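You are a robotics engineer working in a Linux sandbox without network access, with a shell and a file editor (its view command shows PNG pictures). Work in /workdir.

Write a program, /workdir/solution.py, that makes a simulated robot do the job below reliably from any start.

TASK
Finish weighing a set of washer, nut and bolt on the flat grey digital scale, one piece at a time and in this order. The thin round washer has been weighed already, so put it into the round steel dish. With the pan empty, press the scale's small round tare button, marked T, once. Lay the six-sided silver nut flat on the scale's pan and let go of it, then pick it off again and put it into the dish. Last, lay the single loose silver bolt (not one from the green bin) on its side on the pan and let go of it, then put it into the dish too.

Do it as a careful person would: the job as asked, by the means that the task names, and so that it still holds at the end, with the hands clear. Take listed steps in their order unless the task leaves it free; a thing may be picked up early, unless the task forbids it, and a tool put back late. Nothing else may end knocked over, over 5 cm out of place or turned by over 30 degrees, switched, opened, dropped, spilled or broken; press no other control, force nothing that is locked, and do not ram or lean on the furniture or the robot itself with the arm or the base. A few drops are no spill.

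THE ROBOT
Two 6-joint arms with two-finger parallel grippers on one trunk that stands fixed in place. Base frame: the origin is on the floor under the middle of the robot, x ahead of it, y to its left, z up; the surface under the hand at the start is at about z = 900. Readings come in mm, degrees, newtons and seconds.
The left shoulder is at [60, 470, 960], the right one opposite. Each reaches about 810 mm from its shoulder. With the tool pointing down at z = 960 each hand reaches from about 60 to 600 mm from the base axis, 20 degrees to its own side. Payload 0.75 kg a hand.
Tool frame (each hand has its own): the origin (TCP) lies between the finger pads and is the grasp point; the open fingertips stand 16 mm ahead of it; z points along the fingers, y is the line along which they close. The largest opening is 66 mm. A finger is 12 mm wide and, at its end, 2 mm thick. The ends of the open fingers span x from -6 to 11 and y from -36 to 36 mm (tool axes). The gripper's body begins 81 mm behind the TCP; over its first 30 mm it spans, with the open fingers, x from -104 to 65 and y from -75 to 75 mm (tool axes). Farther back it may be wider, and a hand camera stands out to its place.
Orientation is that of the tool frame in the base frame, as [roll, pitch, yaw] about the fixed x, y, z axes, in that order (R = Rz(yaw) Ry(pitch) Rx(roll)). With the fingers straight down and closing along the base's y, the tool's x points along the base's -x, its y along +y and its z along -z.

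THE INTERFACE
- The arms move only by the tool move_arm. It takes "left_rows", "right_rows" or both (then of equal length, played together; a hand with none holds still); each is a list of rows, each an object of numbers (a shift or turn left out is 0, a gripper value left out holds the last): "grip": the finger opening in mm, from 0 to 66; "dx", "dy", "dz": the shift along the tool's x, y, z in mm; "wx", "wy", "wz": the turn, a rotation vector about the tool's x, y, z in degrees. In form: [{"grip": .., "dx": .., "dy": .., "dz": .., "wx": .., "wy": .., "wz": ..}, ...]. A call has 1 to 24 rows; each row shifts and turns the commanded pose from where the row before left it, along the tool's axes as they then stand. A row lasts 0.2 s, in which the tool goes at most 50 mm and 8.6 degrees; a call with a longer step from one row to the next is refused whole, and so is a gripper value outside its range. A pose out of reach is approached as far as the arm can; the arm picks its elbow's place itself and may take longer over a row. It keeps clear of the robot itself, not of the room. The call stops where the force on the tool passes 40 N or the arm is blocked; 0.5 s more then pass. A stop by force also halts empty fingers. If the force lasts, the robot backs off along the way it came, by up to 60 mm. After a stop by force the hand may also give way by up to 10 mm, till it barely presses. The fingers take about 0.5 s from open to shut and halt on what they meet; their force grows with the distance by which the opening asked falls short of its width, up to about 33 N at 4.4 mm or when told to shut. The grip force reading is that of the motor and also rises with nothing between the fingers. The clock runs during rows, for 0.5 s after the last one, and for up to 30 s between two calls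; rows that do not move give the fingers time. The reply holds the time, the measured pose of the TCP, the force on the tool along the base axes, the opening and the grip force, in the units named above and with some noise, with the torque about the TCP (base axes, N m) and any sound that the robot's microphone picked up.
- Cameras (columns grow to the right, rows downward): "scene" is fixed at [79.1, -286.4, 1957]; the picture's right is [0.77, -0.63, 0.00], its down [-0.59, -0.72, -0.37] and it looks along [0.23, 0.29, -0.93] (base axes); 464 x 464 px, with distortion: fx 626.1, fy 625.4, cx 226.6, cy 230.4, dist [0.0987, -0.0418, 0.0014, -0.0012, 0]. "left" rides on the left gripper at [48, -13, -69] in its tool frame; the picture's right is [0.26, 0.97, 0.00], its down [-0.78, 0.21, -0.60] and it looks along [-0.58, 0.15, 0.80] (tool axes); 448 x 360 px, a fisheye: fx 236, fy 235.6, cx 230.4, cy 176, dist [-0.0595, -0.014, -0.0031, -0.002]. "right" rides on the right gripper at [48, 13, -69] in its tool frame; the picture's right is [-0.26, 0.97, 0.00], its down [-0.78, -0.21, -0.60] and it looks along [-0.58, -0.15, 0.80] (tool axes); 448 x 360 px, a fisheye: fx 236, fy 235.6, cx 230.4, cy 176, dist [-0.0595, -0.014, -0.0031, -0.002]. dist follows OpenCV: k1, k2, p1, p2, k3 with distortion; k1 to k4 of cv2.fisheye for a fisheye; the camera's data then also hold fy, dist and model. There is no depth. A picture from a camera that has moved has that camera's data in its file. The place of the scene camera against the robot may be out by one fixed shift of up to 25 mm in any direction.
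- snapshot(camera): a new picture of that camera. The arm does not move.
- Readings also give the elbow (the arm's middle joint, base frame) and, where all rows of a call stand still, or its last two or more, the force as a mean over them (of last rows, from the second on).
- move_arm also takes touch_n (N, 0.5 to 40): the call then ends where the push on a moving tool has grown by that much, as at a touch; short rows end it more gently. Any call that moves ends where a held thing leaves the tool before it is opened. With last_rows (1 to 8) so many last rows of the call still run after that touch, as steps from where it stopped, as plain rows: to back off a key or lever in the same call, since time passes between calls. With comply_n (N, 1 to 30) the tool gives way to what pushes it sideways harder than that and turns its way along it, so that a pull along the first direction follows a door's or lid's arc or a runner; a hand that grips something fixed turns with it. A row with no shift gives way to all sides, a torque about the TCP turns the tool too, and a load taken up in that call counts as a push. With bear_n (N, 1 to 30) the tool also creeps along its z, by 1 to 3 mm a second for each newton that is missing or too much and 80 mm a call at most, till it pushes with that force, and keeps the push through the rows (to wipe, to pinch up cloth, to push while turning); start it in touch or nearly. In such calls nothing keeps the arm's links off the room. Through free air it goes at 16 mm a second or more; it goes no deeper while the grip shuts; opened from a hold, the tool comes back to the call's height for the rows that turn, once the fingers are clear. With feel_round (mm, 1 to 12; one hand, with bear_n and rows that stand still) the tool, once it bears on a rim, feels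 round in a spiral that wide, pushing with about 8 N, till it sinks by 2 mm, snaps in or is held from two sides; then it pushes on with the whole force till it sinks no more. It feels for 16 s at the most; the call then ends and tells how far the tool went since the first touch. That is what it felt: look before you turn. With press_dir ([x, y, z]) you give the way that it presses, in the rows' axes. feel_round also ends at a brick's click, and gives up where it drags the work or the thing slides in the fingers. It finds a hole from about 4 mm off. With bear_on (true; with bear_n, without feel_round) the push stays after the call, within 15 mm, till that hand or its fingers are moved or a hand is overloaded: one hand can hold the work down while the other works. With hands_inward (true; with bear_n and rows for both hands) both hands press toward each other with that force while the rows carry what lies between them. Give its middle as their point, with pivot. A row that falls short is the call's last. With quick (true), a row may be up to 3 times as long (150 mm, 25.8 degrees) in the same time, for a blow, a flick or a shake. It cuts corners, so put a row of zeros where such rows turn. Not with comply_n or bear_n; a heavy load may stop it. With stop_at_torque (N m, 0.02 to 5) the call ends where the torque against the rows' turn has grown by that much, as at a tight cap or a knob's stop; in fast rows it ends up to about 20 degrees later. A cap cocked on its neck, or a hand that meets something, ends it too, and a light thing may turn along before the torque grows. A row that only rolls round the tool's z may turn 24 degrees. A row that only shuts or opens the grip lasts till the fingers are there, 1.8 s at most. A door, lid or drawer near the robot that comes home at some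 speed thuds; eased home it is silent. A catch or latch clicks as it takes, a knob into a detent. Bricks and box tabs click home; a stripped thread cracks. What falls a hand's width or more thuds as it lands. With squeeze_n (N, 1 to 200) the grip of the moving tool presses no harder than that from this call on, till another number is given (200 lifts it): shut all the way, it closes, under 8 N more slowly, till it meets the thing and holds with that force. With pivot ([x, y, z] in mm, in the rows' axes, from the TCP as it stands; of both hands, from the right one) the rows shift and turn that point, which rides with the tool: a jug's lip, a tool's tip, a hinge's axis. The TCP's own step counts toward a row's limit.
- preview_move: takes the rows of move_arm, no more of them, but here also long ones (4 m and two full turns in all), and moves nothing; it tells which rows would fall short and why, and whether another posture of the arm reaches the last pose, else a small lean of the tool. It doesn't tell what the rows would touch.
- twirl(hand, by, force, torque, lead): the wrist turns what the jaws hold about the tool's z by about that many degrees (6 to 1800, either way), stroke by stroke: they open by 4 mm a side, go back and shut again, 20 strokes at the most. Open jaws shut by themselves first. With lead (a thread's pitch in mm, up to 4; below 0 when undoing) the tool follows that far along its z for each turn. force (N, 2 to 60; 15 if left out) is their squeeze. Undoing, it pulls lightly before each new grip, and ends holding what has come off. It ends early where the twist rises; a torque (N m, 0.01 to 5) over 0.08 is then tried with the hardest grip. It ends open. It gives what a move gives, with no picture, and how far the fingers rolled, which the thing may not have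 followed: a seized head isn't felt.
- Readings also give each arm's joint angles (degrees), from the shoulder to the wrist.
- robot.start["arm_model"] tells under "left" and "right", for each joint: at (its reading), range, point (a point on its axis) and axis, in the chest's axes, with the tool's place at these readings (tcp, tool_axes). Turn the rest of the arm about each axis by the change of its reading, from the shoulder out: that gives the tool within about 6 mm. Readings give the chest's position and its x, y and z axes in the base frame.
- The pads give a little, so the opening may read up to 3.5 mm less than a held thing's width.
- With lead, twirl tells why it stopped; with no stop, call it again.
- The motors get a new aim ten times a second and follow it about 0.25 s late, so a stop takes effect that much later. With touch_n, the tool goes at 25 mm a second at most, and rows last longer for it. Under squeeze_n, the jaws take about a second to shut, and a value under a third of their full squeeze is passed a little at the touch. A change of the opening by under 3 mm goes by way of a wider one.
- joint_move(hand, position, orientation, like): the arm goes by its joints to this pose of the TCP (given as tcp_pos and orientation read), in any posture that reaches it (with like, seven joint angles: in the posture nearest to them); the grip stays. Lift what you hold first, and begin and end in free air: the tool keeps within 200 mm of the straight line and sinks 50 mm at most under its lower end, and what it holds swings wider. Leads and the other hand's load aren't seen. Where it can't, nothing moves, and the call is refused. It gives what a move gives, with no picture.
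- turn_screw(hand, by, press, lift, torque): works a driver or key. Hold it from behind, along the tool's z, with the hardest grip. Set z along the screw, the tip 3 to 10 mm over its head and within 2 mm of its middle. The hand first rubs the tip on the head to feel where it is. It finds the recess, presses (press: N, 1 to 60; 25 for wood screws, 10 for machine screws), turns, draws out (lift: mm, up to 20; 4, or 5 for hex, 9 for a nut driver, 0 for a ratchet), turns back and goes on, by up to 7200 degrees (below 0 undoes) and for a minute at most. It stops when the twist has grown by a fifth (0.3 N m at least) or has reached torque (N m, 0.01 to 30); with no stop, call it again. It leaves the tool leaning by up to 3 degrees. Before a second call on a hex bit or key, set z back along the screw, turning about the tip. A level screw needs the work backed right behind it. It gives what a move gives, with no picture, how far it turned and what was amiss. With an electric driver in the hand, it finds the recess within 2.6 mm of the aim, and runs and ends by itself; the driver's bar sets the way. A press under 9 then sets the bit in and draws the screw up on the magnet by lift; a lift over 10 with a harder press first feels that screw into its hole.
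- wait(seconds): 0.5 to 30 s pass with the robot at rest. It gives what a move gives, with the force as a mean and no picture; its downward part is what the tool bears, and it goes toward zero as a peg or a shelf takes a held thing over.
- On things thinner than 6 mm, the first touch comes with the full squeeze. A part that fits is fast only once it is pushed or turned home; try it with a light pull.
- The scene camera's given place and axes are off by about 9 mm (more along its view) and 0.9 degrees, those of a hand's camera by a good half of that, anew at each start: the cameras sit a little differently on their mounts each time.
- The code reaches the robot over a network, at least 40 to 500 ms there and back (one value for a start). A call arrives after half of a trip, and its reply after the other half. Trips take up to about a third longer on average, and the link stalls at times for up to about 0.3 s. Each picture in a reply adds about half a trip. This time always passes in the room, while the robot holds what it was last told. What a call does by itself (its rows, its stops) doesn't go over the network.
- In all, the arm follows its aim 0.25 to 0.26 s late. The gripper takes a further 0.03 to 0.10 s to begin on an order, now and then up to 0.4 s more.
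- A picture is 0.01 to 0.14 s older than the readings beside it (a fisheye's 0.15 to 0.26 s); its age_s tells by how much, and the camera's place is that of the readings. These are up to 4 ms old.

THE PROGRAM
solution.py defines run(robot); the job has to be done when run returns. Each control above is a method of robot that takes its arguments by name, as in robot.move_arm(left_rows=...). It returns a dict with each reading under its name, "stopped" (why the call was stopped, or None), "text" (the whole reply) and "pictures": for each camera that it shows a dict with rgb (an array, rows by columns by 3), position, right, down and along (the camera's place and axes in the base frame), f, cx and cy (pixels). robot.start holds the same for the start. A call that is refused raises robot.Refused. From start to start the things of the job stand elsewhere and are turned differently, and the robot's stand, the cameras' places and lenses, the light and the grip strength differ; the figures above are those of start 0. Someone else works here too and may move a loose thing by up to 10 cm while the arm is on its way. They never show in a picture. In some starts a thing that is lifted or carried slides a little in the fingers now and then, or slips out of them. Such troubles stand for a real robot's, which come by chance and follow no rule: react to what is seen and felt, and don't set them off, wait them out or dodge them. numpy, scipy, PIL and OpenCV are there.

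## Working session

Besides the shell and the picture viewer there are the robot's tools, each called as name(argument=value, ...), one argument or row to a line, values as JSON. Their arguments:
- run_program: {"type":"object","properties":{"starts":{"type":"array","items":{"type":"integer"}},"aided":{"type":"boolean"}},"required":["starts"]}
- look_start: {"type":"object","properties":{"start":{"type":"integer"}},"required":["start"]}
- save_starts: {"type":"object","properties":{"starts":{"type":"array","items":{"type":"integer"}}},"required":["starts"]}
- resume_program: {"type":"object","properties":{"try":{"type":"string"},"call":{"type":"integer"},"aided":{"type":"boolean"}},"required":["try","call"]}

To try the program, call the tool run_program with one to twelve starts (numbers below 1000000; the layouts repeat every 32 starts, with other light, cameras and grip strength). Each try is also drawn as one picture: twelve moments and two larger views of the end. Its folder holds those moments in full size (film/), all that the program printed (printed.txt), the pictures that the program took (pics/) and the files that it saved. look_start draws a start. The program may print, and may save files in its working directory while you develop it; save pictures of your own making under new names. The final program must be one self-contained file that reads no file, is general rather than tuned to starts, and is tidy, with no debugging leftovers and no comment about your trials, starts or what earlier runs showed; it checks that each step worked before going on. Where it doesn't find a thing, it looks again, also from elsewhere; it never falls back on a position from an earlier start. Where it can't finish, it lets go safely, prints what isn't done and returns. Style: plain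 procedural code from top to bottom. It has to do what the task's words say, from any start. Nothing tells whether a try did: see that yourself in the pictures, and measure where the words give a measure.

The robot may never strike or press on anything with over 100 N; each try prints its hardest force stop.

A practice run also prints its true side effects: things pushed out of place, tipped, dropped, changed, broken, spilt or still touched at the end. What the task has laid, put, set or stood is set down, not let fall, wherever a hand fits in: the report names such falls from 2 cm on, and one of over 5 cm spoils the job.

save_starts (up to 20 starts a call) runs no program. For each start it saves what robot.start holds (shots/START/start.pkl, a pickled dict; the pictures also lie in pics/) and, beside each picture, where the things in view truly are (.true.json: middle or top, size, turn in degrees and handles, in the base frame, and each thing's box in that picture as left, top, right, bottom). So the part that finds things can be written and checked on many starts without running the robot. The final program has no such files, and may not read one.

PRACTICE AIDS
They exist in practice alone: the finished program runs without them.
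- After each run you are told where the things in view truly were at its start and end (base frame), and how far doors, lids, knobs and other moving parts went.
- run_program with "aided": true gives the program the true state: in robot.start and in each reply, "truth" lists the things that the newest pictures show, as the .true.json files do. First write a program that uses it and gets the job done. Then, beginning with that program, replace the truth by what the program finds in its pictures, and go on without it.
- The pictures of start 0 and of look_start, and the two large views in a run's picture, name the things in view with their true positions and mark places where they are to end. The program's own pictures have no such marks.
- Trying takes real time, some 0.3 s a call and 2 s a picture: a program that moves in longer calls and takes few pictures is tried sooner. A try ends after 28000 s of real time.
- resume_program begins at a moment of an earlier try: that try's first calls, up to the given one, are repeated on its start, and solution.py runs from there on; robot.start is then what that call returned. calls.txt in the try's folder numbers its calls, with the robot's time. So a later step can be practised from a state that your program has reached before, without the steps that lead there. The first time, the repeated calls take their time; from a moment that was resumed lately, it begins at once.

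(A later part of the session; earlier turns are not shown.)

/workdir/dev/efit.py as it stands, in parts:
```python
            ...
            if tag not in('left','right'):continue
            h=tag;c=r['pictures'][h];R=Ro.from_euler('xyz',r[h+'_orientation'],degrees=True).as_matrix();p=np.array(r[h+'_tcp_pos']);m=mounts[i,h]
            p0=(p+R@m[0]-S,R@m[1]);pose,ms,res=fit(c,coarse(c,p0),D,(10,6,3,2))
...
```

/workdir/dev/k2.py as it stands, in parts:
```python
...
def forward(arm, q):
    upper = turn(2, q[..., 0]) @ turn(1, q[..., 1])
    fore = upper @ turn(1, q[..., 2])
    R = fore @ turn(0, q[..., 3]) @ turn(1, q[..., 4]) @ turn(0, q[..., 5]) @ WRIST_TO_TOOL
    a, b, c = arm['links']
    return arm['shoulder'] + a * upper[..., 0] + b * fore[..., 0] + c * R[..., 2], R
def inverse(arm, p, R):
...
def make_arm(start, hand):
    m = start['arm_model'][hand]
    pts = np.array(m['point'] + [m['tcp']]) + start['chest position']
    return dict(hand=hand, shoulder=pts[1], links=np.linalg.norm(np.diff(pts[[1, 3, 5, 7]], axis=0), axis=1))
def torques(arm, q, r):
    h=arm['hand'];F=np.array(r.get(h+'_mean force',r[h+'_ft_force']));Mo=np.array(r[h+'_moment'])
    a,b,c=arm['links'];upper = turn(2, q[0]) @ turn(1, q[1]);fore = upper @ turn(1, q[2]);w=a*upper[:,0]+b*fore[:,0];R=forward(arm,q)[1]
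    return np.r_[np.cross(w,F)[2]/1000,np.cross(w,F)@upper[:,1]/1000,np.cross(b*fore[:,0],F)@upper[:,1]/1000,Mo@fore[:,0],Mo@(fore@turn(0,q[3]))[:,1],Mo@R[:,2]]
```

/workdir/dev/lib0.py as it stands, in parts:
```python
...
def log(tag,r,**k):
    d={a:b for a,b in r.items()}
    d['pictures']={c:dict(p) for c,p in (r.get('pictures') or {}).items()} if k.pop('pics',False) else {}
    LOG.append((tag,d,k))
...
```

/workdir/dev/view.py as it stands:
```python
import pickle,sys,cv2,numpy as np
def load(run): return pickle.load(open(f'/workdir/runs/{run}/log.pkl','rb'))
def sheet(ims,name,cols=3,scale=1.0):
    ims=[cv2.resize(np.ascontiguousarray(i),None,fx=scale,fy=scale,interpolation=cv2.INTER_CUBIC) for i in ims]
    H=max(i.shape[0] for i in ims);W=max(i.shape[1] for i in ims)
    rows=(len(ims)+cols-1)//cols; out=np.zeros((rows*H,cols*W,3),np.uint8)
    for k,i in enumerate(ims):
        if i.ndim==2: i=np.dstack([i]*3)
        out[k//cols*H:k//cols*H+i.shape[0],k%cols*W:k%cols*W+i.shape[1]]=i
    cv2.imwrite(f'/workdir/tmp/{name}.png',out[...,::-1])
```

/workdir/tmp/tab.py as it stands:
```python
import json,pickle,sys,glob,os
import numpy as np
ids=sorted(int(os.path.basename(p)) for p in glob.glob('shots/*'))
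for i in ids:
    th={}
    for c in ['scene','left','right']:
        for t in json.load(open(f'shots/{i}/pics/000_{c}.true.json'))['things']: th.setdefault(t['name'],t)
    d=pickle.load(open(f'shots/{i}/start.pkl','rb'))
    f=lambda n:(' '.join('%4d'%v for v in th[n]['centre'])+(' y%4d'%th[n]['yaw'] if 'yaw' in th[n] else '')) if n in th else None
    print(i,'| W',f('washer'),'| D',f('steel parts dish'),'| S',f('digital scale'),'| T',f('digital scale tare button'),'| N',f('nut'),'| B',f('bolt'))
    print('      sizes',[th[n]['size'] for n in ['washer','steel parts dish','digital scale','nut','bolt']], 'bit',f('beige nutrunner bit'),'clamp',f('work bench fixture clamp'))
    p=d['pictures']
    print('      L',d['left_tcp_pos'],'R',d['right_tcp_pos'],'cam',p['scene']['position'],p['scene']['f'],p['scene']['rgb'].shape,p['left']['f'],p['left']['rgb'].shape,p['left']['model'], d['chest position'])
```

```bash
cd /workdir; python3 - <<'E'
import pickle,numpy as np
np.set_printoptions(suppress=True,linewidth=200,precision=2)
o=pickle.load(open('runs/005_start6/id.pkl','rb'))
for half in(o[:len(o)//2],o[len(o)//2:]):
    dq=np.diff([e[3] for e in half],axis=0);T=np.array([e[4] for e in half[1:]]);E=np.array([e[2]-e[3] for e in half[1:]])
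    for s in(1,-1): print(s,'tau',np.array([np.median(T[s*dq[:,j]>.35,j]) for j in range(6)]),'sd',np.array([np.std(T[s*dq[:,j]>.35,j]) for j in range(6)]),'err',np.array([np.median(E[s*dq[:,j]>.35,j]) for j in range(6)]),np.array([np.std(E[s*dq[:,j]>.35,j]) for j in range(6)]))
    print(half[0][3])
E
python3 tmp/tab.py | awk 'NR%3==1' | sed -n '17,20p;33,35p'; python3 tmp/tab.py | awk 'NR%3==0' | sed 's/.*cam//' | cut -c1-48 | paste - - - 
```

```text
1 tau [-0.26 -2.16 -1.12 -0.1  -0.36  0.02] sd [0.13 0.16 0.38 0.03 0.14 0.06] err [ 0.16 -0.18 -0.22  0.33  0.05 -0.08] [0.06 0.01 0.21 0.11 0.28 0.16]
-1 tau [0.37 4.22 1.76 0.12 0.39 0.01] sd [0.24 0.   0.4  0.08 0.11 0.05] err [-0.21 -2.45 -0.74 -0.04 -0.24 -0.23] [0.05 0.   0.21 0.14 0.16 0.2 ]
[ 49.34 -52.52  61.57   0.23  51.75   0.07]
1 tau [-0.42 -1.54 -1.16 -0.09 -0.36  0.03] sd [0.13 0.31 0.34 0.05 0.05 0.07] err [ 0.12 -0.12 -0.01  0.13  0.33 -0.03] [0.09 0.06 0.13 0.17 0.19 0.2 ]
-1 tau [0.31 2.89 1.6  0.11 0.38 0.04] sd [0.19 0.37 0.12 0.06 0.19 0.04] err [-0.16 -1.76 -0.77 -0.09 -0.17 -0.09] [0.1  0.01 0.1  0.14 0.17 0.19]
[ 43.01 -78.47 100.51  -0.14  59.27   0.18]
32 | W  471  -65  919 y -98 | D  302  -46  915 y-177 | S  480    0  909 y 180 | T  425   86  919 | N  426 -162  904 y 138 | B  279  162  909 y  65
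33 | W  532  -76  919 y -82 | D  305  -52  915 y  86 | S  480 -100  909 y-180 | T  425  -14  919 | N  370 -182  904 y -96 | B  446   93  909 y-179
34 | W  463   36  919 y -26 | D  304   49  915 y 171 | S  480    0  909 y 180 | T  425   86  919 | N  286 -140  904 y  32 | B  445  227  909 y -98
35 | W  497 -124  919 y-134 | D  325 -100  915 y   0 | S  480 -100  909 y-180 | T  425  -14  919 | N  308 -344  904 y 110 | B  397   51  909 y  27
64 | W  471  -65  919 y -98 | D  302  -46  915 y-177 | S  480    0  909 y 180 | T  425   86  919 | N  426 -162  904 y 138 | B  279  162  909 y  65
65 | W  532  -76  919 y -82 | D  305  -52  915 y  86 | S  480 -100  909 y-180 | T  425  -14  919 | N  370 -182  904 y -96 | B  446   93  909 y-179
66 | W  463   36  919 y -26 | D  304   49  915 y 171 | S  480    0  909 y 180 | T  425   86  919 | N  286 -140  904 y  32 | B  445  227  909 y -98
 [  79.1 -286.4 1957. ] 626.1 (464, 464, 3) 236.	 [ 280.7 -158.8 1783.4] 464.4 (464, 464, 3) 236.	 [ 443.8  100.4 1817.6] 489.9 (464, 464, 3) 236.
 [ 532.2 -177.4 1766.2] 517.8 (464, 464, 3) 236.	 [ 425.9  -73.2 1792.7] 527.2 (464, 464, 3) 236.	 [ 383.6  -46.8 1781.4] 537.2 (464, 464, 3) 236.
 [ 493.3  196.6 2110.8] 626.1 (464, 464, 3) 236.	 [ 465.   -26.3 1808.4] 545.6 (464, 464, 3) 236.	 [ 236.6  498.3 1934.7] 626.1 (464, 464, 3) 236.
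 [ 249.    44.5 1784.4] 517.0 (464, 464, 3) 236.	 [ 550.3 -125.1 1759.2] 501.8 (464, 464, 3) 236.	 [ 493.6  142.9 1756.6] 508.6 (464, 464, 3) 236.
 [ 473.8  -75.3 1802.1] 489.9 (464, 464, 3) 236.	 [ 573.   -44.2 1758.3] 496.7 (464, 464, 3) 236.	 [ 482.1  -45.9 1776.2] 504.9 (464, 464, 3) 236.
 [ 569.1  -26.7 1748.7] 498.1 (464, 464, 3) 236.	 [ 650.3  128.1 2081.6] 626.1 (464, 464, 3) 236.	 [ 360.8  -50.1 1789.3] 468.7 (464, 464, 3) 236.
 [ 367.3 -201.5 1788.3] 516.7 (464, 464, 3) 236.	 [ 555.2  -74.5 1755.9] 498.2 (464, 464, 3) 236.	 [ 364.3  -31.7 1800.5] 511.5 (464, 464, 3) 236.
 [ 366.8   66.  1777.6] 537.7 (464, 464, 3) 236.	 [ 447.9    9.6 2128.2] 626.1 (464, 464, 3) 236.	 [ 403.1 -143.3 1802.7] 541.6 (464, 464, 3) 236.
 [ 449.9  129.6 1780.8] 500.1 (464, 464, 3) 236.	 [ 522.3   33.  1768.6] 530.6 (464, 464, 3) 236.	 [ 199.7  232.1 1906.5] 626.1 (464, 464, 3) 236.
 [ 543.1 -224.3 2122.1] 626.1 (464, 464, 3) 236.	 [ 380.   123.3 1924.6] 626.1 (464, 464, 3) 236.	 [ 604.4  -98.6 1929.3] 618.0 (464, 464, 3) 236.
 [ 529.6   91.3 1756.2] 553.9 (464, 464, 3) 236.	 [ 421.7  256.2 1761.6] 545.2 (464, 464, 3) 236.	 [ 491.   289.8 2091.9] 626.1 (464, 464, 3) 236.
 [ 357.8  -36.2 1789.6] 602.1 (464, 464, 3) 236.	 [ 597.7   40.3 1770.6] 505.5 (464, 464, 3) 236.	 [ 479.  -330.  1756.4] 583.0 (464, 464, 3) 236.
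 [ 674.9  127.9 2067.6] 626.1 (464, 464, 3) 236.	 [ 539.6 -159.3 1732.7] 521.6 (464, 464, 3) 236.	 [ 483.4  205.2 1747.3] 484.5 (464, 464, 3) 236.
 [ 535.6   48.9 1792.5] 577.4 (464, 464, 3) 236.	 [1.9310e+02 1.3000e+00 1.8055e+03] 531.9 (464, 	 [ 570.5  -16.  1739.8] 502.4 (464, 464, 3) 236.
 [ 323.5 -187.4 1799.1] 620.6 (464, 464, 3) 236.	 [ 496.3 -193.1 1773.2] 546.5 (464, 464, 3) 236.	 [ 216.1  121.9 1916.8] 626.1 (464, 464, 3) 236.
 [ 420.1   50.2 1784.2] 560.5 (464, 464, 3) 236.	 [ 483.2  188.7 1751. ] 553.4 (464, 464, 3) 236.	 [ 538.5   87.1 1762.8] 511.7 (464, 464, 3) 236.
 [  75.  -132.7 1945.5] 626.1 (464, 464, 3) 236.	 [ 448.9   43.6 1769. ] 560.1 (464, 464, 3) 236.	 [ 191.9  324.7 1968.4] 626.1 (464, 464, 3) 236.
 [ 506.1   33.9 1751.9] 542.4 (464, 464, 3) 236.	 [ 408.1 -128.7 1812. ] 482.0 (464, 464, 3) 236.	 [ 542.3 -101.  1764.2] 500.6 (464, 464, 3) 236.
 [ 567.    25.5 1748.8] 513.9 (464, 464, 3) 236.	 [ 399.4 -146.  1772.4] 580.8 (464, 464, 3) 236.	
```

```bash
mkdir -p /workdir/src; cd /workdir/src; cat > 00_head.py <<'E'
"""Finish weighing a washer, a nut and a bolt on a digital scale.

The scene camera maps the bench. Each hand camera is calibrated against its own
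fingertips, and each arm against the outline of the scale. Every piece is then
homed in on with the hand camera, and every step is checked before the next.

Units are mm, degrees and newtons. The world frame is the base frame as the
scene camera shows it. A stance of a hand is [x, y, z, heading, lean]: the place
of the fingertips, and the way and the angle by which the fingers lean outward.
"""
import cv2
import numpy as np
from scipy.ndimage import binary_fill_holes, correlate1d, map_coordinates, maximum_filter1d
from scipy.optimize import least_squares
from scipy.signal import fftconvolve
from scipy.spatial.transform import Rotation

UP = np.array([0.0, 0.0, 1.0])
HANDS = ("left", "right")
BENCH_Z = 900.0

# Shapes. The scale's own y axis points from its pan to its display.
SCALE_Z = BENCH_Z + 18.0
SCALE_HALF = np.array([85.0, 110.0])
DISPLAY_AT, DISPLAY_HALF = np.array([0.0, 85.8, 0.0]), np.array([30.5, 12.5])
BUTTON_AT, BUTTON_RADIUS = np.array([-55.0, 86.0, 3.0]), 8.6
PAN_AT, PAN_HALF = np.array([0.0, -18.0, 0.0]), np.array([73.0, 70.0])
RIM_RADIUS, RIM_Z = 59.5, BENCH_Z + 29.0
FLOOR_RADIUS, FLOOR_Z = 42.0, BENCH_Z + 2.0

# Per piece: opening to straddle it, openings that show it is held, height, and
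# its footprint as discs [along its axis, radius].
PIECES = {
    "washer": dict(straddle=40, held=(18.5, 26.0), height=2.5, discs=[[0, 12]]),
    "nut": dict(straddle=34, held=(12.0, 20.0), height=8.0, discs=[[0, 9]]),
    "bolt": dict(straddle=28, held=(6.0, 12.5), height=16.0,
                 discs=[[16, 9], [4, 5], [-8, 5], [-20, 5], [-32, 5]]),
}

# Joints: give in degrees per N m, and friction in N m when turning forward and
# back. The shoulder's friction grows with the reach, by the last pair per mm.
GIVE = np.array([0.42, 0.37, 0.22, 1.0, 0.75, 0.0])
FRICTION = np.array([[-0.35, -0.66, -1.3, -0.1, -0.35, 0.0], [0.35, 1.05, 1.8, 0.1, 0.35, 0.0]])
FRICTION_PER_REACH = np.array([-0.0024, 0.0048])
JOINT_ERROR = np.array([1.5, 1.0, 1.2, 3.0, 2.5, 3.5, 25.0, 25.0, 12.0])
WRIST_TO_TOOL = np.array([[0.0, 0.0, 1.0], [0.0, 1.0, 0.0], [-1.0, 0.0, 0.0]])

# The gripper as balls [x, y, z, radius] in tool axes; a finger's y is from its pad.
FINGER_BALLS = np.array([[3, 2, 11, 4], [3, 5, 0, 8], [3, 8, -14, 12], [4, 14, -32, 18], [4, 20, -55, 24]], float)
BODY_BALLS = np.array([[0, -52, -102, 32], [0, 0, -102, 34], [0, 52, -102, 32], [50, 0, -78, 22],
                       [-45, 0, -112, 24], [-84, 0, -112, 32], [-100, 0, -135, 34],
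                       [0, 0, -150, 42], [0, 0, -200, 48]], float)


class Trouble(Exception):
    """A step that could not be done."""

E
cat > 10_kin.py <<'E'

# ---------------------------------------------------------------- geometry

def turn(axis, degrees):
    """Rotation matrices about the x, y or z axis."""
    a = np.radians(np.asarray(degrees, float))
    i, j = (axis + 1) % 3, (axis + 2) % 3
    R = np.zeros(a.shape + (3, 3))
    R[..., axis, axis] = 1
    R[..., i, i] = R[..., j, j] = np.cos(a)
    R[..., j, i], R[..., i, j] = np.sin(a), -np.sin(a)
    return R


def spin(degrees):
    """Rotation matrix of a rotation vector."""
    return Rotation.from_rotvec(degrees, degrees=True).as_matrix()


def wrap(degrees, period=360.0):
    return (degrees + period / 2) % period - period / 2


def way(degrees):
    """Level unit vectors with these headings."""
    return turn(2, degrees)[..., 0]


def apart(a, b):
    """Level distance."""
    return np.linalg.norm((np.asarray(a)[..., :2] - np.asarray(b)[..., :2]), axis=-1)


def grid(*axes):
    return np.stack(np.meshgrid(*axes, indexing="ij"), -1).reshape(-1, len(axes)).astype(float)


def on_scale(scale, points):
    """World places of points given in the scale's own axes."""
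    return points @ turn(2, scale[2]).T + [scale[0], scale[1], SCALE_Z]


def beyond_scale(scale, points, middle=(0.0, 0.0), half=SCALE_HALF):
    """Level distance outside the scale, or a rectangle on it; below 0 inside."""
    own = (points[..., :2] - scale[:2]) @ turn(2, scale[2])[:2, :2]
    over = np.abs(own - middle[:2]) - half
    return np.linalg.norm(np.maximum(over, 0), axis=-1) + np.minimum(over.max(-1), 0)


def ground(cell, points):
    """Height of what a thing at these places lies on."""
    z = np.where(beyond_scale(cell["scale"], points) < 0, SCALE_Z, BENCH_Z)
    return np.where(apart(points, cell["dish"]) < RIM_RADIUS - 6, FLOOR_Z, z)


# ---------------------------------------------------------------- kinematics

def forward(arm, q):
    """Tool pose for joint angles: waist, shoulder, elbow and the three of the wrist."""
    upper = turn(2, q[..., 0]) @ turn(1, q[..., 1])
    fore = upper @ turn(1, q[..., 2])
    R = fore @ turn(0, q[..., 3]) @ turn(1, q[..., 4]) @ turn(0, q[..., 5]) @ WRIST_TO_TOOL
    a, b, c = arm["links"]
    return arm["shoulder"] + a * upper[..., 0] + b * fore[..., 0] + c * R[..., 2], R


def inverse(arm, p, R):
    """Joint angles for a tool pose; out of reach, the elbow comes out straight."""
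    a, b, c = arm["links"]
    w = p - c * R[..., 2] - arm["shoulder"]
    d = np.linalg.norm(w, axis=-1)
    elbow = np.arccos(np.clip((d * d - a * a - b * b) / (2 * a * b), -1, 1))
    rise = np.arcsin(w[..., 2] / d) + np.arctan2(b * np.sin(elbow), a + b * np.cos(elbow))
    q0, q1, q2 = np.degrees([np.arctan2(w[..., 1], w[..., 0]), -rise, elbow])
    W = np.swapaxes(turn(2, q0) @ turn(1, q1 + q2), -1, -2) @ R @ WRIST_TO_TOOL.T
    wrist = np.degrees([np.arctan2(W[..., 1, 0], -W[..., 2, 0]), np.arccos(np.clip(W[..., 0, 0], -1, 1)),
                        np.arctan2(W[..., 0, 1], W[..., 0, 2])])
    return np.stack([q0, q1, q2, *wrist], -1)


def true_pose(arm, q, error=None):
    """Where the tool really is when the motors read q."""
    error = arm["error"] if error is None else error
    p, R = forward(arm, q + error[:6])
    return p + error[6:], R


def tip_offset(stance):
    """From the TCP to the point under the grasp, level with the lowest fingertip corner."""
    heading, lean = stance[..., 3], stance[..., 4]
    R = turn(2, heading) @ turn(1, 180 - lean)
    ahead = 4.8 * np.clip(1 - lean / 38, 0.1, 1)
    return R @ [8.1, 0.0, 16.0] + way(heading) * ahead[..., None], R


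def stance_pose(stance):
    offset, R = tip_offset(stance)
    return stance[..., :3] - offset, R


def stance_joints(arm, stance):
    p, R = stance_pose(stance)
    return inverse(arm, p - arm["error"][6:], R) - arm["error"][:6]


def stance_now(arm):
    p, R = true_pose(arm, arm["q"])
    heading = np.degrees(np.arctan2(-R[0, 1], R[1, 1]))
    stance = np.r_[p, heading, np.degrees(np.arctan2(R[:, 2] @ way(heading), -R[2, 2]))]
    stance[:3] += tip_offset(stance)[0]
    return stance


def outward(arm, points):
    """Heading from the shoulder to these places."""
    d = points[..., :2] - arm["shoulder"][:2]
    return np.degrees(np.arctan2(d[..., 1], d[..., 0]))


def joint_levers(arm, q):
    """Each joint's axis, and the wrist's and the fingertips' motion per radian in metres."""
    upper = turn(2, q[0]) @ turn(1, q[1])
    fore = upper @ turn(1, q[2])
    R = forward(arm, q)[1]
    a, b, c = arm["links"]
    elbow = a * upper[:, 0]
    wrist = elbow + b * fore[:, 0]
    axes = np.array([UP, upper[:, 1], upper[:, 1], fore[:, 0], (fore @ turn(0, q[3]))[:, 1], R[:, 2]])
    pivots = np.array([0 * UP, 0 * UP, elbow, wrist, wrist, wrist])
    return axes, np.cross(axes, wrist - pivots) / 1000, np.cross(axes, wrist + (c + 16) * R[:, 2] - pivots) / 1000


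def read(arm, reply):
    """Take over an arm's readings. The force reading tells how hard each motor pulls."""
    hand = arm["hand"]
    R = Rotation.from_euler("xyz", reply[hand + "_orientation"], degrees=True).as_matrix()
    arm["q"] = inverse(arm, np.array(reply[hand + "_tcp_pos"], float), R)
    arm["opening"] = reply[hand + "_opening"]
    axes, at_wrist, _ = joint_levers(arm, arm["q"])
    force = reply.get(hand + "_mean force", reply[hand + "_ft_force"])
    arm["torque"] = np.r_[at_wrist[:3] @ force, axes[3:] @ reply[hand + "_moment"]]


def make_arm(start, hand):
    model = start["arm_model"][hand]
    points = np.array(list(model["point"]) + [model["tcp"]]) + start["chest position"]
    arm = dict(hand=hand, shoulder=points[1], links=np.linalg.norm(np.diff(points[[1, 3, 5, 7]], axis=0), axis=1),
               error=np.zeros(9), sightings=[], holds=None, parked=False)
    read(arm, start)
    p, R = forward(arm, arm["q"])
    place, axes = camera_pose(start["pictures"][hand])
    arm["mount"] = R.T @ (place - p), R.T @ axes
    return arm


# ---------------------------------------------------------------- motion

def play(cell, arm, rows, **options):
    """Play rows, ending with still ones that settle the arm and average the force."""
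    rows = rows + [{"dx": 0.0}] * 2
    for first in range(0, len(rows), 24):
        reply = cell["robot"].move_arm(**{arm["hand"] + "_rows": rows[first:first + 24]}, **options)
        read(arm, reply)
        if reply["stopped"]:
            break
    return reply


def follow(cell, arm, stances, press=0.0, grip=None):
    """Go through the stances, a row each, pushing down by `press` at the last.

    The joints are soft and stick, so each is aimed beyond its goal by what its
    friction, and the push, will take.
    """
    q, torque = arm["q"], arm["torque"]
    aims = [q - GIVE * torque]
    for goal in stance_joints(arm, stances):
        goal[2] = max(goal[2], 8.0)
        friction = FRICTION.copy()
        friction[:, 1] += FRICTION_PER_REACH * apart(forward(arm, goal)[0], arm["shoulder"])
        moved = np.abs(goal - q) > 0.06
        torque = np.where(moved, np.where(goal > q, friction[0], friction[1]), np.clip(torque, *friction))
        q = np.where(moved, goal, q)
        aims.append(q - GIVE * torque)
    if press:
        torque[1] = friction[0, 1]
        push = joint_levers(arm, q)[2][:, 2] * press
        aims += [q - GIVE * (torque + share * push) for share in (0.0, 0.5, 1.0)]
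    p, R = forward(arm, np.array(aims))
    rows = []
    for i in range(len(aims) - 1):
        twist = Rotation.from_matrix(R[i].T @ R[i + 1]).as_rotvec(degrees=True)
        count = int(max(np.linalg.norm(p[i + 1] - p[i]) / 49, np.linalg.norm(twist) / 8.4)) + 1
        for k in range(count):
            shift = (p[i + 1] - p[i]) @ R[i] @ spin(twist * k / count)
            rows.append(dict(zip(("dx", "dy", "dz", "wx", "wy", "wz"), (np.r_[shift, twist] / count).tolist())))
    if grip is not None:
        rows[0]["grip"] = float(grip)
    arm["parked"] = False
    return play(cell, arm, rows)


def between(arm, a, b, shares):
    """Stances on the line from a to b, turning the way that spares the wrist."""
    ends = np.array([a, b], float)
    ends[:, 3] = wrap(ends[:, 3] - outward(arm, ends))
    path = ends[0] + np.asarray(shares)[:, None] * (ends[1] - ends[0])
    path[:, 3] += outward(arm, path)
    return path


def line(arm, a, b, pace):
    """Rows' stances from a to b, `pace` mm a row at most, starting and ending gently."""
    samples = between(arm, a, b, np.linspace(0, 1, 9))
    swing = np.abs(wrap(np.diff(samples[:, 3:], axis=0))).sum(0)
    count = int(1.3 * max(np.linalg.norm(b[:3] - a[:3]) / pace, np.linalg.norm(swing) / 7.0)) + 1
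    t = np.arange(1, count + 1) / count
    return between(arm, a, b, t - 0.3 * np.sin(2 * np.pi * t) / (2 * np.pi))


def glide(cell, arm, *stops, pace=30.0, **options):
    """Move along straight lines through the stops."""
    stops = [stance_now(arm), *stops]
    return follow(cell, arm, np.vstack([line(arm, a, b, pace) for a, b in zip(stops, stops[1:])]), **options)


def settle(cell, arm, stance, within=1.5):
    """Correct the stance until the readings agree with it."""
    for _ in range(3):
        if np.linalg.norm(stance_now(arm)[:3] - stance[:3]) < within:
            break
        glide(cell, arm, stance, pace=8.0)


def set_grip(cell, arm, opening, **options):
    return play(cell, arm, [{"grip": float(opening)}], **options)


def raised(stance, by):
    return stance + by * np.eye(5)[2]

E
cat > 20_cam.py <<'E'

# ---------------------------------------------------------------- cameras

def camera_pose(picture):
    u, _, vt = np.linalg.svd(np.array([picture["right"], picture["down"], picture["along"]], float).T)
    return np.array(picture["position"], float), u @ vt


def pixels(lens, q):
    """Pixels of points given in the camera's axes."""
    k = lens["dist"]
    if lens["model"] == "fisheye":
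        r = np.hypot(q[..., 0], q[..., 1]) + 1e-9
        angle = np.arctan2(r, q[..., 2])
        bent = np.where(angle < 1.3, angle * np.polyval([*k[3::-1], 1.0], angle ** 2), 9.0)
        x, y = q[..., 0] * bent / r, q[..., 1] * bent / r
    else:
        a, b = q[..., 0] / q[..., 2], q[..., 1] / q[..., 2]
        r2 = a * a + b * b
        gain = np.polyval([k[4], k[1], k[0], 1.0], np.minimum(r2, 0.8))
        x = a * gain + 2 * k[2] * a * b + k[3] * (r2 + 2 * a * a)
        y = b * gain + k[2] * (r2 + 2 * b * b) + 2 * k[3] * a * b
    return np.stack([lens["cx"] + lens["f"] * x, lens["cy"] + lens["fy"] * y], -1)


def project(view, points):
    return pixels(view["lens"], (points - view["place"]) @ view["axes"])


def sample(image, uv, outside=0.0):
    return map_coordinates(image, [uv[..., 1], uv[..., 0]], order=1, cval=outside)


def blur(image, sigma):
    return cv2.GaussianBlur(image, (0, 0), sigma)


def slope(image):
    """The gradient as a complex number: along the columns + i along the rows."""
    return (cv2.Sobel(image, -1, 1, 0) + 1j * cv2.Sobel(image, -1, 0, 1)) / 8


def make_view(picture, place, axes):
    """A picture with its camera. `tint` tells the greenish bench from grey things, also in shadow."""
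    rgb = blur(picture["rgb"].astype(np.float32), 0.6) + 4
    grey = rgb.mean(2)
    seen = np.ones(grey.shape, np.float32)
    lens = {key: picture[key] for key in ("f", "fy", "cx", "cy", "dist", "model")}
    if lens["model"] == "fisheye":
        rows, columns = np.indices(grey.shape)
        seen[np.hypot(columns - lens["cx"], rows - lens["cy"]) > 0.93 * lens["f"]] = 0
    return dict(lens=lens, place=place, axes=axes, seen=seen, light=np.log(grey + 16),
                tint=np.log(rgb[..., 1] / rgb[..., 0]),
                has_tint=((grey > 40) & (rgb[..., 1] < 256)).astype(np.float32))


def hand_camera(arm, q, error=None):
    p, R = true_pose(arm, q, error)
    return dict(place=p + R @ arm["mount"][0], axes=R @ arm["mount"][1])


def hand_view(cell, arm):
    """A new picture of the hand camera, with the fingers masked out."""
    picture = cell["robot"].snapshot(camera=arm["hand"])["pictures"][arm["hand"]]
    view = make_view(picture, **hand_camera(arm, arm["q"]))
    mask_fingers(arm, view)
    return view


def mask_fingers(arm, view):
    corners = np.array([[9, -0.8, 17], [-2.4, -0.8, 17], [9, 2.6, 17], [13.5, 12, -4], [-10, 1, -4], [13.5, 0, -4],
                        [26, 34, -30], [26, 2, -30], [-20, 3, -30], [30, 50, -55], [30, 2, -55], [-30, 5, -58]])
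    for side in (1, -1):
        points = (corners + [0, arm["opening"] / 2, 0]) * [1, side, 1]
        for part in (points[:6], points[3:9], points[6:]):
            uv = pixels(view["lens"], (part - arm["mount"][0]) @ arm["mount"][1])
            cv2.fillConvexPoly(view["seen"], cv2.convexHull(np.round(uv).astype(np.int32)), 0.0)


def trace_edges(uv, normal, reach, step_image, usable=None):
    """Along each normal, find the strongest rise of the image within `reach` pixels."""
    steps = np.arange(-reach - 3, reach + 3.01, 0.5)
    along = np.c_[-normal[:, 1], normal[:, 0]]
    spots = (uv[:, None, None] + steps[:, None, None] * normal[:, None, None]
             + np.array([-1.2, 0.0, 1.2])[:, None] * along[:, None, None])
    kernel = np.arange(-6, 7) * np.exp(-np.arange(-6, 7) ** 2 / 10.0)
    rise = correlate1d(sample(step_image, spots).mean(2), kernel / kernel[7:].sum(), axis=1)
    rise[:, :6] = rise[:, -6:] = -9
    if usable is not None:
        rise[maximum_filter1d((sample(usable, spots) < 0.99).any(2), 9, axis=1)] = -9
    best = np.clip(np.argmax(rise - 0.2 * (steps / reach) ** 2, 1), 1, len(steps) - 2)
    before, peak, after = (rise[np.arange(len(uv)), best + k] for k in (-1, 0, 1))
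    offset = steps[best] + 0.5 * np.clip(0.5 * (before - after) / (before - 2 * peak + after - 1e-9), -1, 1)
    return uv + normal * offset[:, None], np.where(np.minimum(before, after) > -5, peak, 0)


def edge_normals(view, points, tangents):
    """Pixels of edge points, and the unit normals to the right of their tangents."""
    uv = project(view, points)
    along = project(view, points + 0.3 * tangents) - uv
    along /= np.linalg.norm(along, axis=1)[:, None] + 1e-9
    return uv, np.c_[-along[:, 1], along[:, 0]]


def finger_outline(opening):
    """Points and tangents of the two fingertips' silhouettes, in tool axes."""
    edges = [([12.15, 10.42, -4], [8.09, 1.97, 16], np.linspace(0, 0.88, 10)),
             ([8.09, 0.12, 16], [-1.48, -0.07, 15.7], np.linspace(0.25, 0.75, 6)),
             ([-1.48, -0.07, 15.7], [-8.68, 1.93, -4], np.linspace(0.15, 1, 10))]
    points = np.vstack([a + np.outer(t, np.subtract(b, a)) for a, b, t in edges]) + [0, opening / 2, 0]
    tangents = np.vstack([np.tile(np.subtract(b, a) / 20, (len(t), 1)) for a, b, t in edges])
    return np.vstack([points, points * [1, -1, 1]]), np.vstack([tangents, tangents * [-1, 1, -1]])


def calibrate_mount(arm, views):
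    """Find where the camera sits on the hand from the open fingertips, dark on a light ground."""
    light = np.max([view["light"] for view in views], axis=0)
    points, tangents = finger_outline(66.0)
    mount = dict(lens=views[0]["lens"], place=arm["mount"][0], axes=arm["mount"][1])
    shifts = grid(np.arange(-18, 18.1, 0.75), np.arange(-18, 18.1, 0.75), np.arange(-21, 21.1, 1.5))
    normal = edge_normals(mount, points, tangents)[1]
    uv = project(mount, points - shifts[:, None])
    contrast = np.clip(sample(light, uv + 2 * normal) - sample(light, uv - 2 * normal), -0.2, 0.6).mean(1)
    guess = np.r_[shifts[contrast.argmax()], 0, 0, 0]

    def moved(x):
        return dict(mount, place=mount["place"] + x[:3], axes=spin(x[3:]) @ mount["axes"])

    grey = np.exp(light) / 60
    for reach in (4, 2):
        uv, normal = edge_normals(moved(guess), points, tangents)
        found, strength = trace_edges(uv, normal, reach, grey)
        fit = least_squares(lambda x: np.r_[((project(moved(x), points) - found) * normal).sum(1) * (strength > 0.25),
                                            x / [40, 40, 40, 1, 1, 1]], guess, loss="soft_l1", f_scale=0.3)
        guess = fit.x
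    if np.sum((strength > 0.25) & (np.abs(fit.fun[:-6]) < 0.7)) < 0.6 * len(points):
        return False
    arm["mount"] = moved(guess)["place"], moved(guess)["axes"]
    return True


# ---------------------------------------------------------------- matching on a level plane

def circle(radius, z=0.0, count=32):
    """Points and counter-clockwise tangents."""
    angles = np.arange(count) * 360.0 / count
    return radius * way(angles) + z * UP, way(angles + 90)


def rectangle(half, corner, spacing):
    points, tangents = [], []
    for quarter in range(4):
        a, b = half if quarter % 2 == 0 else half[::-1]
        end = b - max(corner, 2.5)
        side = np.linspace(-end, end, int(2 * end / spacing) + 1)
        bend = np.linspace(0, 90, int(corner * 1.57 / spacing) + 2)[1:-1]
        places = np.vstack([np.c_[0 * side + a, side, 0 * side], [a - corner, b - corner, 0] + corner * way(bend)])
        points.append(places @ turn(2, 90 * quarter).T)
        tangents.append(way(np.r_[0 * side, bend] + 90 * (quarter + 1)))
    return np.vstack(points), np.vstack(tangents)


def level_map(view, middle, half, step):
    """A grid of places round `middle` (x down the rows, y along the columns) and their pixels."""
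    counts = np.ceil(np.broadcast_to(half, 2) / step)
    x, y = np.meshgrid(*[np.arange(-n, n + 1) * step for n in counts], indexing="ij")
    places = np.stack([x, y, 0 * x], -1) + middle
    return places, project(view, places)


def correlate(field, offsets, values, step):
    """For every cell, the mean over the offsets (x, y in mm) of field * conjugate(value)."""
    cells = offsets[:, 1::-1] / step
    half = int(np.abs(cells).max()) + 2
    kernel = np.zeros((2 * half + 1, 2 * half + 1), complex)
    low = np.floor(cells).astype(int)
    for corner in ((0, 0), (0, 1), (1, 0), (1, 1)):
        share = np.prod(1 - np.abs(low + corner - cells), axis=1)
        column, row = (half - low - corner).T
        np.add.at(kernel, (row, column), share * np.conj(values))
    return fftconvolve(field, kernel / len(offsets), mode="same").real


def peak(score):
    return np.unravel_index(np.argmax(score), score.shape)


# ---------------------------------------------------------------- the scale

def scale_outline(eye):
    """Edges of the scale as seen from `eye`, in its own axes, with the greener or lighter side to the right.

    The third result marks the button's edge, which shows in light rather than in tint.
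    """
    body, display = rectangle(SCALE_HALF, 21.5, 5), rectangle(DISPLAY_HALF, 0, 3)
    button = circle(BUTTON_RADIUS, count=16)
    near_side = (np.cross(body[1], UP) * (eye - body[0])).sum(1) > 0
    body[0][:, 2] = np.where(near_side, -4.4, -1.4)
    points = np.vstack([body[0], display[0] + DISPLAY_AT, button[0] + BUTTON_AT * [1, 1, 0.25]])
    return points, np.vstack([body[1], -display[1], button[1]]), np.arange(len(points)) >= len(points) - 16


def seek_scale(view, middle, half, yaws, step=4.0):
    """Best match of the scale's outline and display: its score and [x, y, yaw]."""
    places, uv = level_map(view, np.r_[middle[:2], SCALE_Z], np.add(half, 140), step)
    usable = (sample(view["seen"] * view["has_tint"], uv) > 0.99).astype(np.float32)
    tint = blur(sample(blur(view["tint"], 1.0), uv) * usable, 0.8) / (blur(usable, 0.8) + 1e-3)
    edge = slope(tint) * cv2.erode(usable, np.ones((3, 3)))
    field = edge / np.hypot(np.abs(edge), 0.012)
    points, tangents, button = scale_outline(np.zeros(3))
    best = -1.0, None
    for yaw in yaws:
        R = turn(2, yaw)
        normal = np.cross(tangents[~button], UP) @ R.T
        score = correlate(field, points[~button] @ R.T, normal[:, 1] + 1j * normal[:, 0], step)
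        if score.max() > best[0]:
            best = score.max(), np.r_[places[peak(score)][:2], yaw]
    return best


def fit_scale(view, scale, slack, reaches):
    """Fit the scale's edges by moving the camera and the scale.

    slack: how far the camera may shift and turn, and the scale may shift and turn.
    Returns the corrected view, the scale, and the edges that agree.
    """
    slack = np.repeat(slack, [3, 3, 2, 1])

    def moved(x):
        x = x * slack
        return dict(view, place=view["place"] + x[:3], axes=spin(x[3:6]) @ view["axes"]), scale + x[6:]

    def misfit(x):
        camera, stand = moved(x)
        return np.r_[((project(camera, on_scale(stand, points)) - found) * normal).sum(1) * clear, x]

    guess = np.zeros(9)
    for reach in reaches:
        camera, stand = moved(guess)
        R = turn(2, stand[2])
        points, tangents, button = scale_outline((camera["place"] - on_scale(stand, 0 * UP)) @ R)
        uv, normal = edge_normals(camera, on_scale(stand, points), tangents @ R.T)
        found, strength = trace_edges(uv, normal, reach, view["tint"] / 0.07, view["seen"] * view["has_tint"])
        found[button], strength[button] = trace_edges(uv[button], normal[button], reach, view["light"] / 0.7,
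                                                      view["seen"])
        clear = (strength > 0.3) & (strength < 2.0)
        fit = least_squares(misfit, guess, loss="cauchy", f_scale=max(reach / 5, 0.5))
        guess = fit.x
    camera, stand = moved(guess)
    good = clear & (np.abs(fit.fun[:-9]) < 1.0)
    return camera, stand, dict(lens=view["lens"], points=on_scale(stand, points[good]), uv=found[good],
                               normal=normal[good])


def learn_arm(arm, q, edges):
    """Add a sighting of the scale, and fit the joints' offsets and the arm's shift to all sightings."""
    arm["sightings"].append(dict(edges, q=q))

    def misfit(x):
        parts = []
        for age, s in enumerate(reversed(arm["sightings"])):
            view = dict(hand_camera(arm, s["q"], x * JOINT_ERROR), lens=s["lens"])
            parts.append(((project(view, s["points"]) - s["uv"]) * s["normal"]).sum(1) * (0.12 + 0.2 * 0.6 ** age))
        return np.concatenate(parts + [x])

    arm["error"] = least_squares(misfit, arm["error"] / JOINT_ERROR).x * JOINT_ERROR


def first_sighting(cell, view):
    """Edges of the scale in the view of an arm whose errors are still unknown."""
    scale, trials = cell["scale"], []
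    for tilt in grid(np.arange(-7, 7.1, 3.5), np.arange(-7, 7.1, 3.5), [0]):
        tilted = dict(view, axes=spin(tilt) @ view["axes"])
        score, seen_at = seek_scale(tilted, scale, 70, scale[2] + np.arange(-12, 12.1, 3))
        R = turn(2, scale[2] - seen_at[2])
        place = R @ (view["place"] - on_scale(seen_at, 0 * UP)) + on_scale(scale, 0 * UP)
        trials.append((score, dict(view, place=place, axes=R @ tilted["axes"])))
    trials.sort(key=lambda trial: -trial[0])
    fits = [fit_scale(trial, scale, [15, 4, 0, 0], (12, 8, 4, 2))[2] for _, trial in trials[:3]]
    return max(fits, key=lambda edges: len(edges["uv"]))


def look(cell, arm):
    """A hand view. Where it shows the scale as expected, it also refines the arm's calibration."""
    view = hand_view(cell, arm)
    camera, _, edges = fit_scale(view, cell["scale"], [3, 1, 0, 0], (6, 3, 2))
    if len(edges["uv"]) >= 70 and np.linalg.norm(camera["place"] - view["place"]) < 6:
        learn_arm(arm, arm["q"], edges)
        view.update(hand_camera(arm, arm["q"]))
    return view

E
cat > /workdir/dev/load.py <<'E'
import glob,pickle,json,os,sys,time
_src=''.join(open(f).read() for f in sorted(glob.glob('/workdir/src/*.py')))
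exec(compile(_src,'core','exec'))
from view import sheet,load
np.set_printoptions(suppress=True,linewidth=200,precision=2)
def shots():
    for i in sorted(int(os.path.basename(p)) for p in glob.glob('/workdir/shots/*')):
        r=pickle.load(open(f'/workdir/shots/{i}/start.pkl','rb'));th={}
        for c in['scene','left','right']:
            for t in json.load(open(f'/workdir/shots/{i}/pics/000_{c}.true.json'))['things']: th.setdefault(t['name'],t)
        yield i,r,th
E
cd /workdir/dev; python3 - <<'E'
from load import *
E=[];bad=[];t0=time.time();mounts={}
for i,r,th in shots():
    p=r['pictures']['scene'];v=make_view(p,*camera_pose(p));t=time.time()
    sc,S=seek_scale(v,np.array([450,0.]),[150,350],np.arange(0,360,4))
    cam,S2,ed=fit_scale(v,S,[8,.4,30,10],(5,3,2));t=time.time()-t
    T=np.array(th['digital scale']['centre'][:2]);E.append([i,sc,len(ed['uv']),*(S2[:2]-T),wrap(S2[2]),(cam['place']-v['place'])[2]])
    for h in HANDS:
        arm=make_arm(r,h);p=r['pictures'][h];m0=arm['mount'][0]
        if not calibrate_mount(arm,[make_view(p,*camera_pose(p))]):bad.append((i,h))
        mounts[i,h]=arm['mount'][0]-m0
E=np.array(E);print(E.min(0),E.max(0),np.median(E,0),t,time.time()-t0);print(E[np.argsort(E[:,1])[:4]]);print(bad,np.abs(list(mounts.values())).max(0))
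M,old=pickle.load(open('../tmp/mounts.pkl','rb'))
E
```

```text
[  0.     0.43 111.   -45.97 -33.97  -1.53 -39.01] [111.     0.77 211.    31.03  30.48   1.2   33.01] [ 43.5    0.66 174.    -2.97  -1.18   0.05  -0.6 ] 0.5837209224700928 159.61960744857788
[[ 72.     0.43 135.     1.03  -8.59  -1.45  -8.7 ]
 [ 71.     0.49 144.    15.78   6.22   1.2  -19.64]
 [ 70.     0.5  111.   -16.96  -6.14   0.05   0.13]
 [ 40.     0.53 126.   -11.06  20.2   -0.31  -3.23]]
[(8, 'left')] [10.58  8.57 12.04]
```

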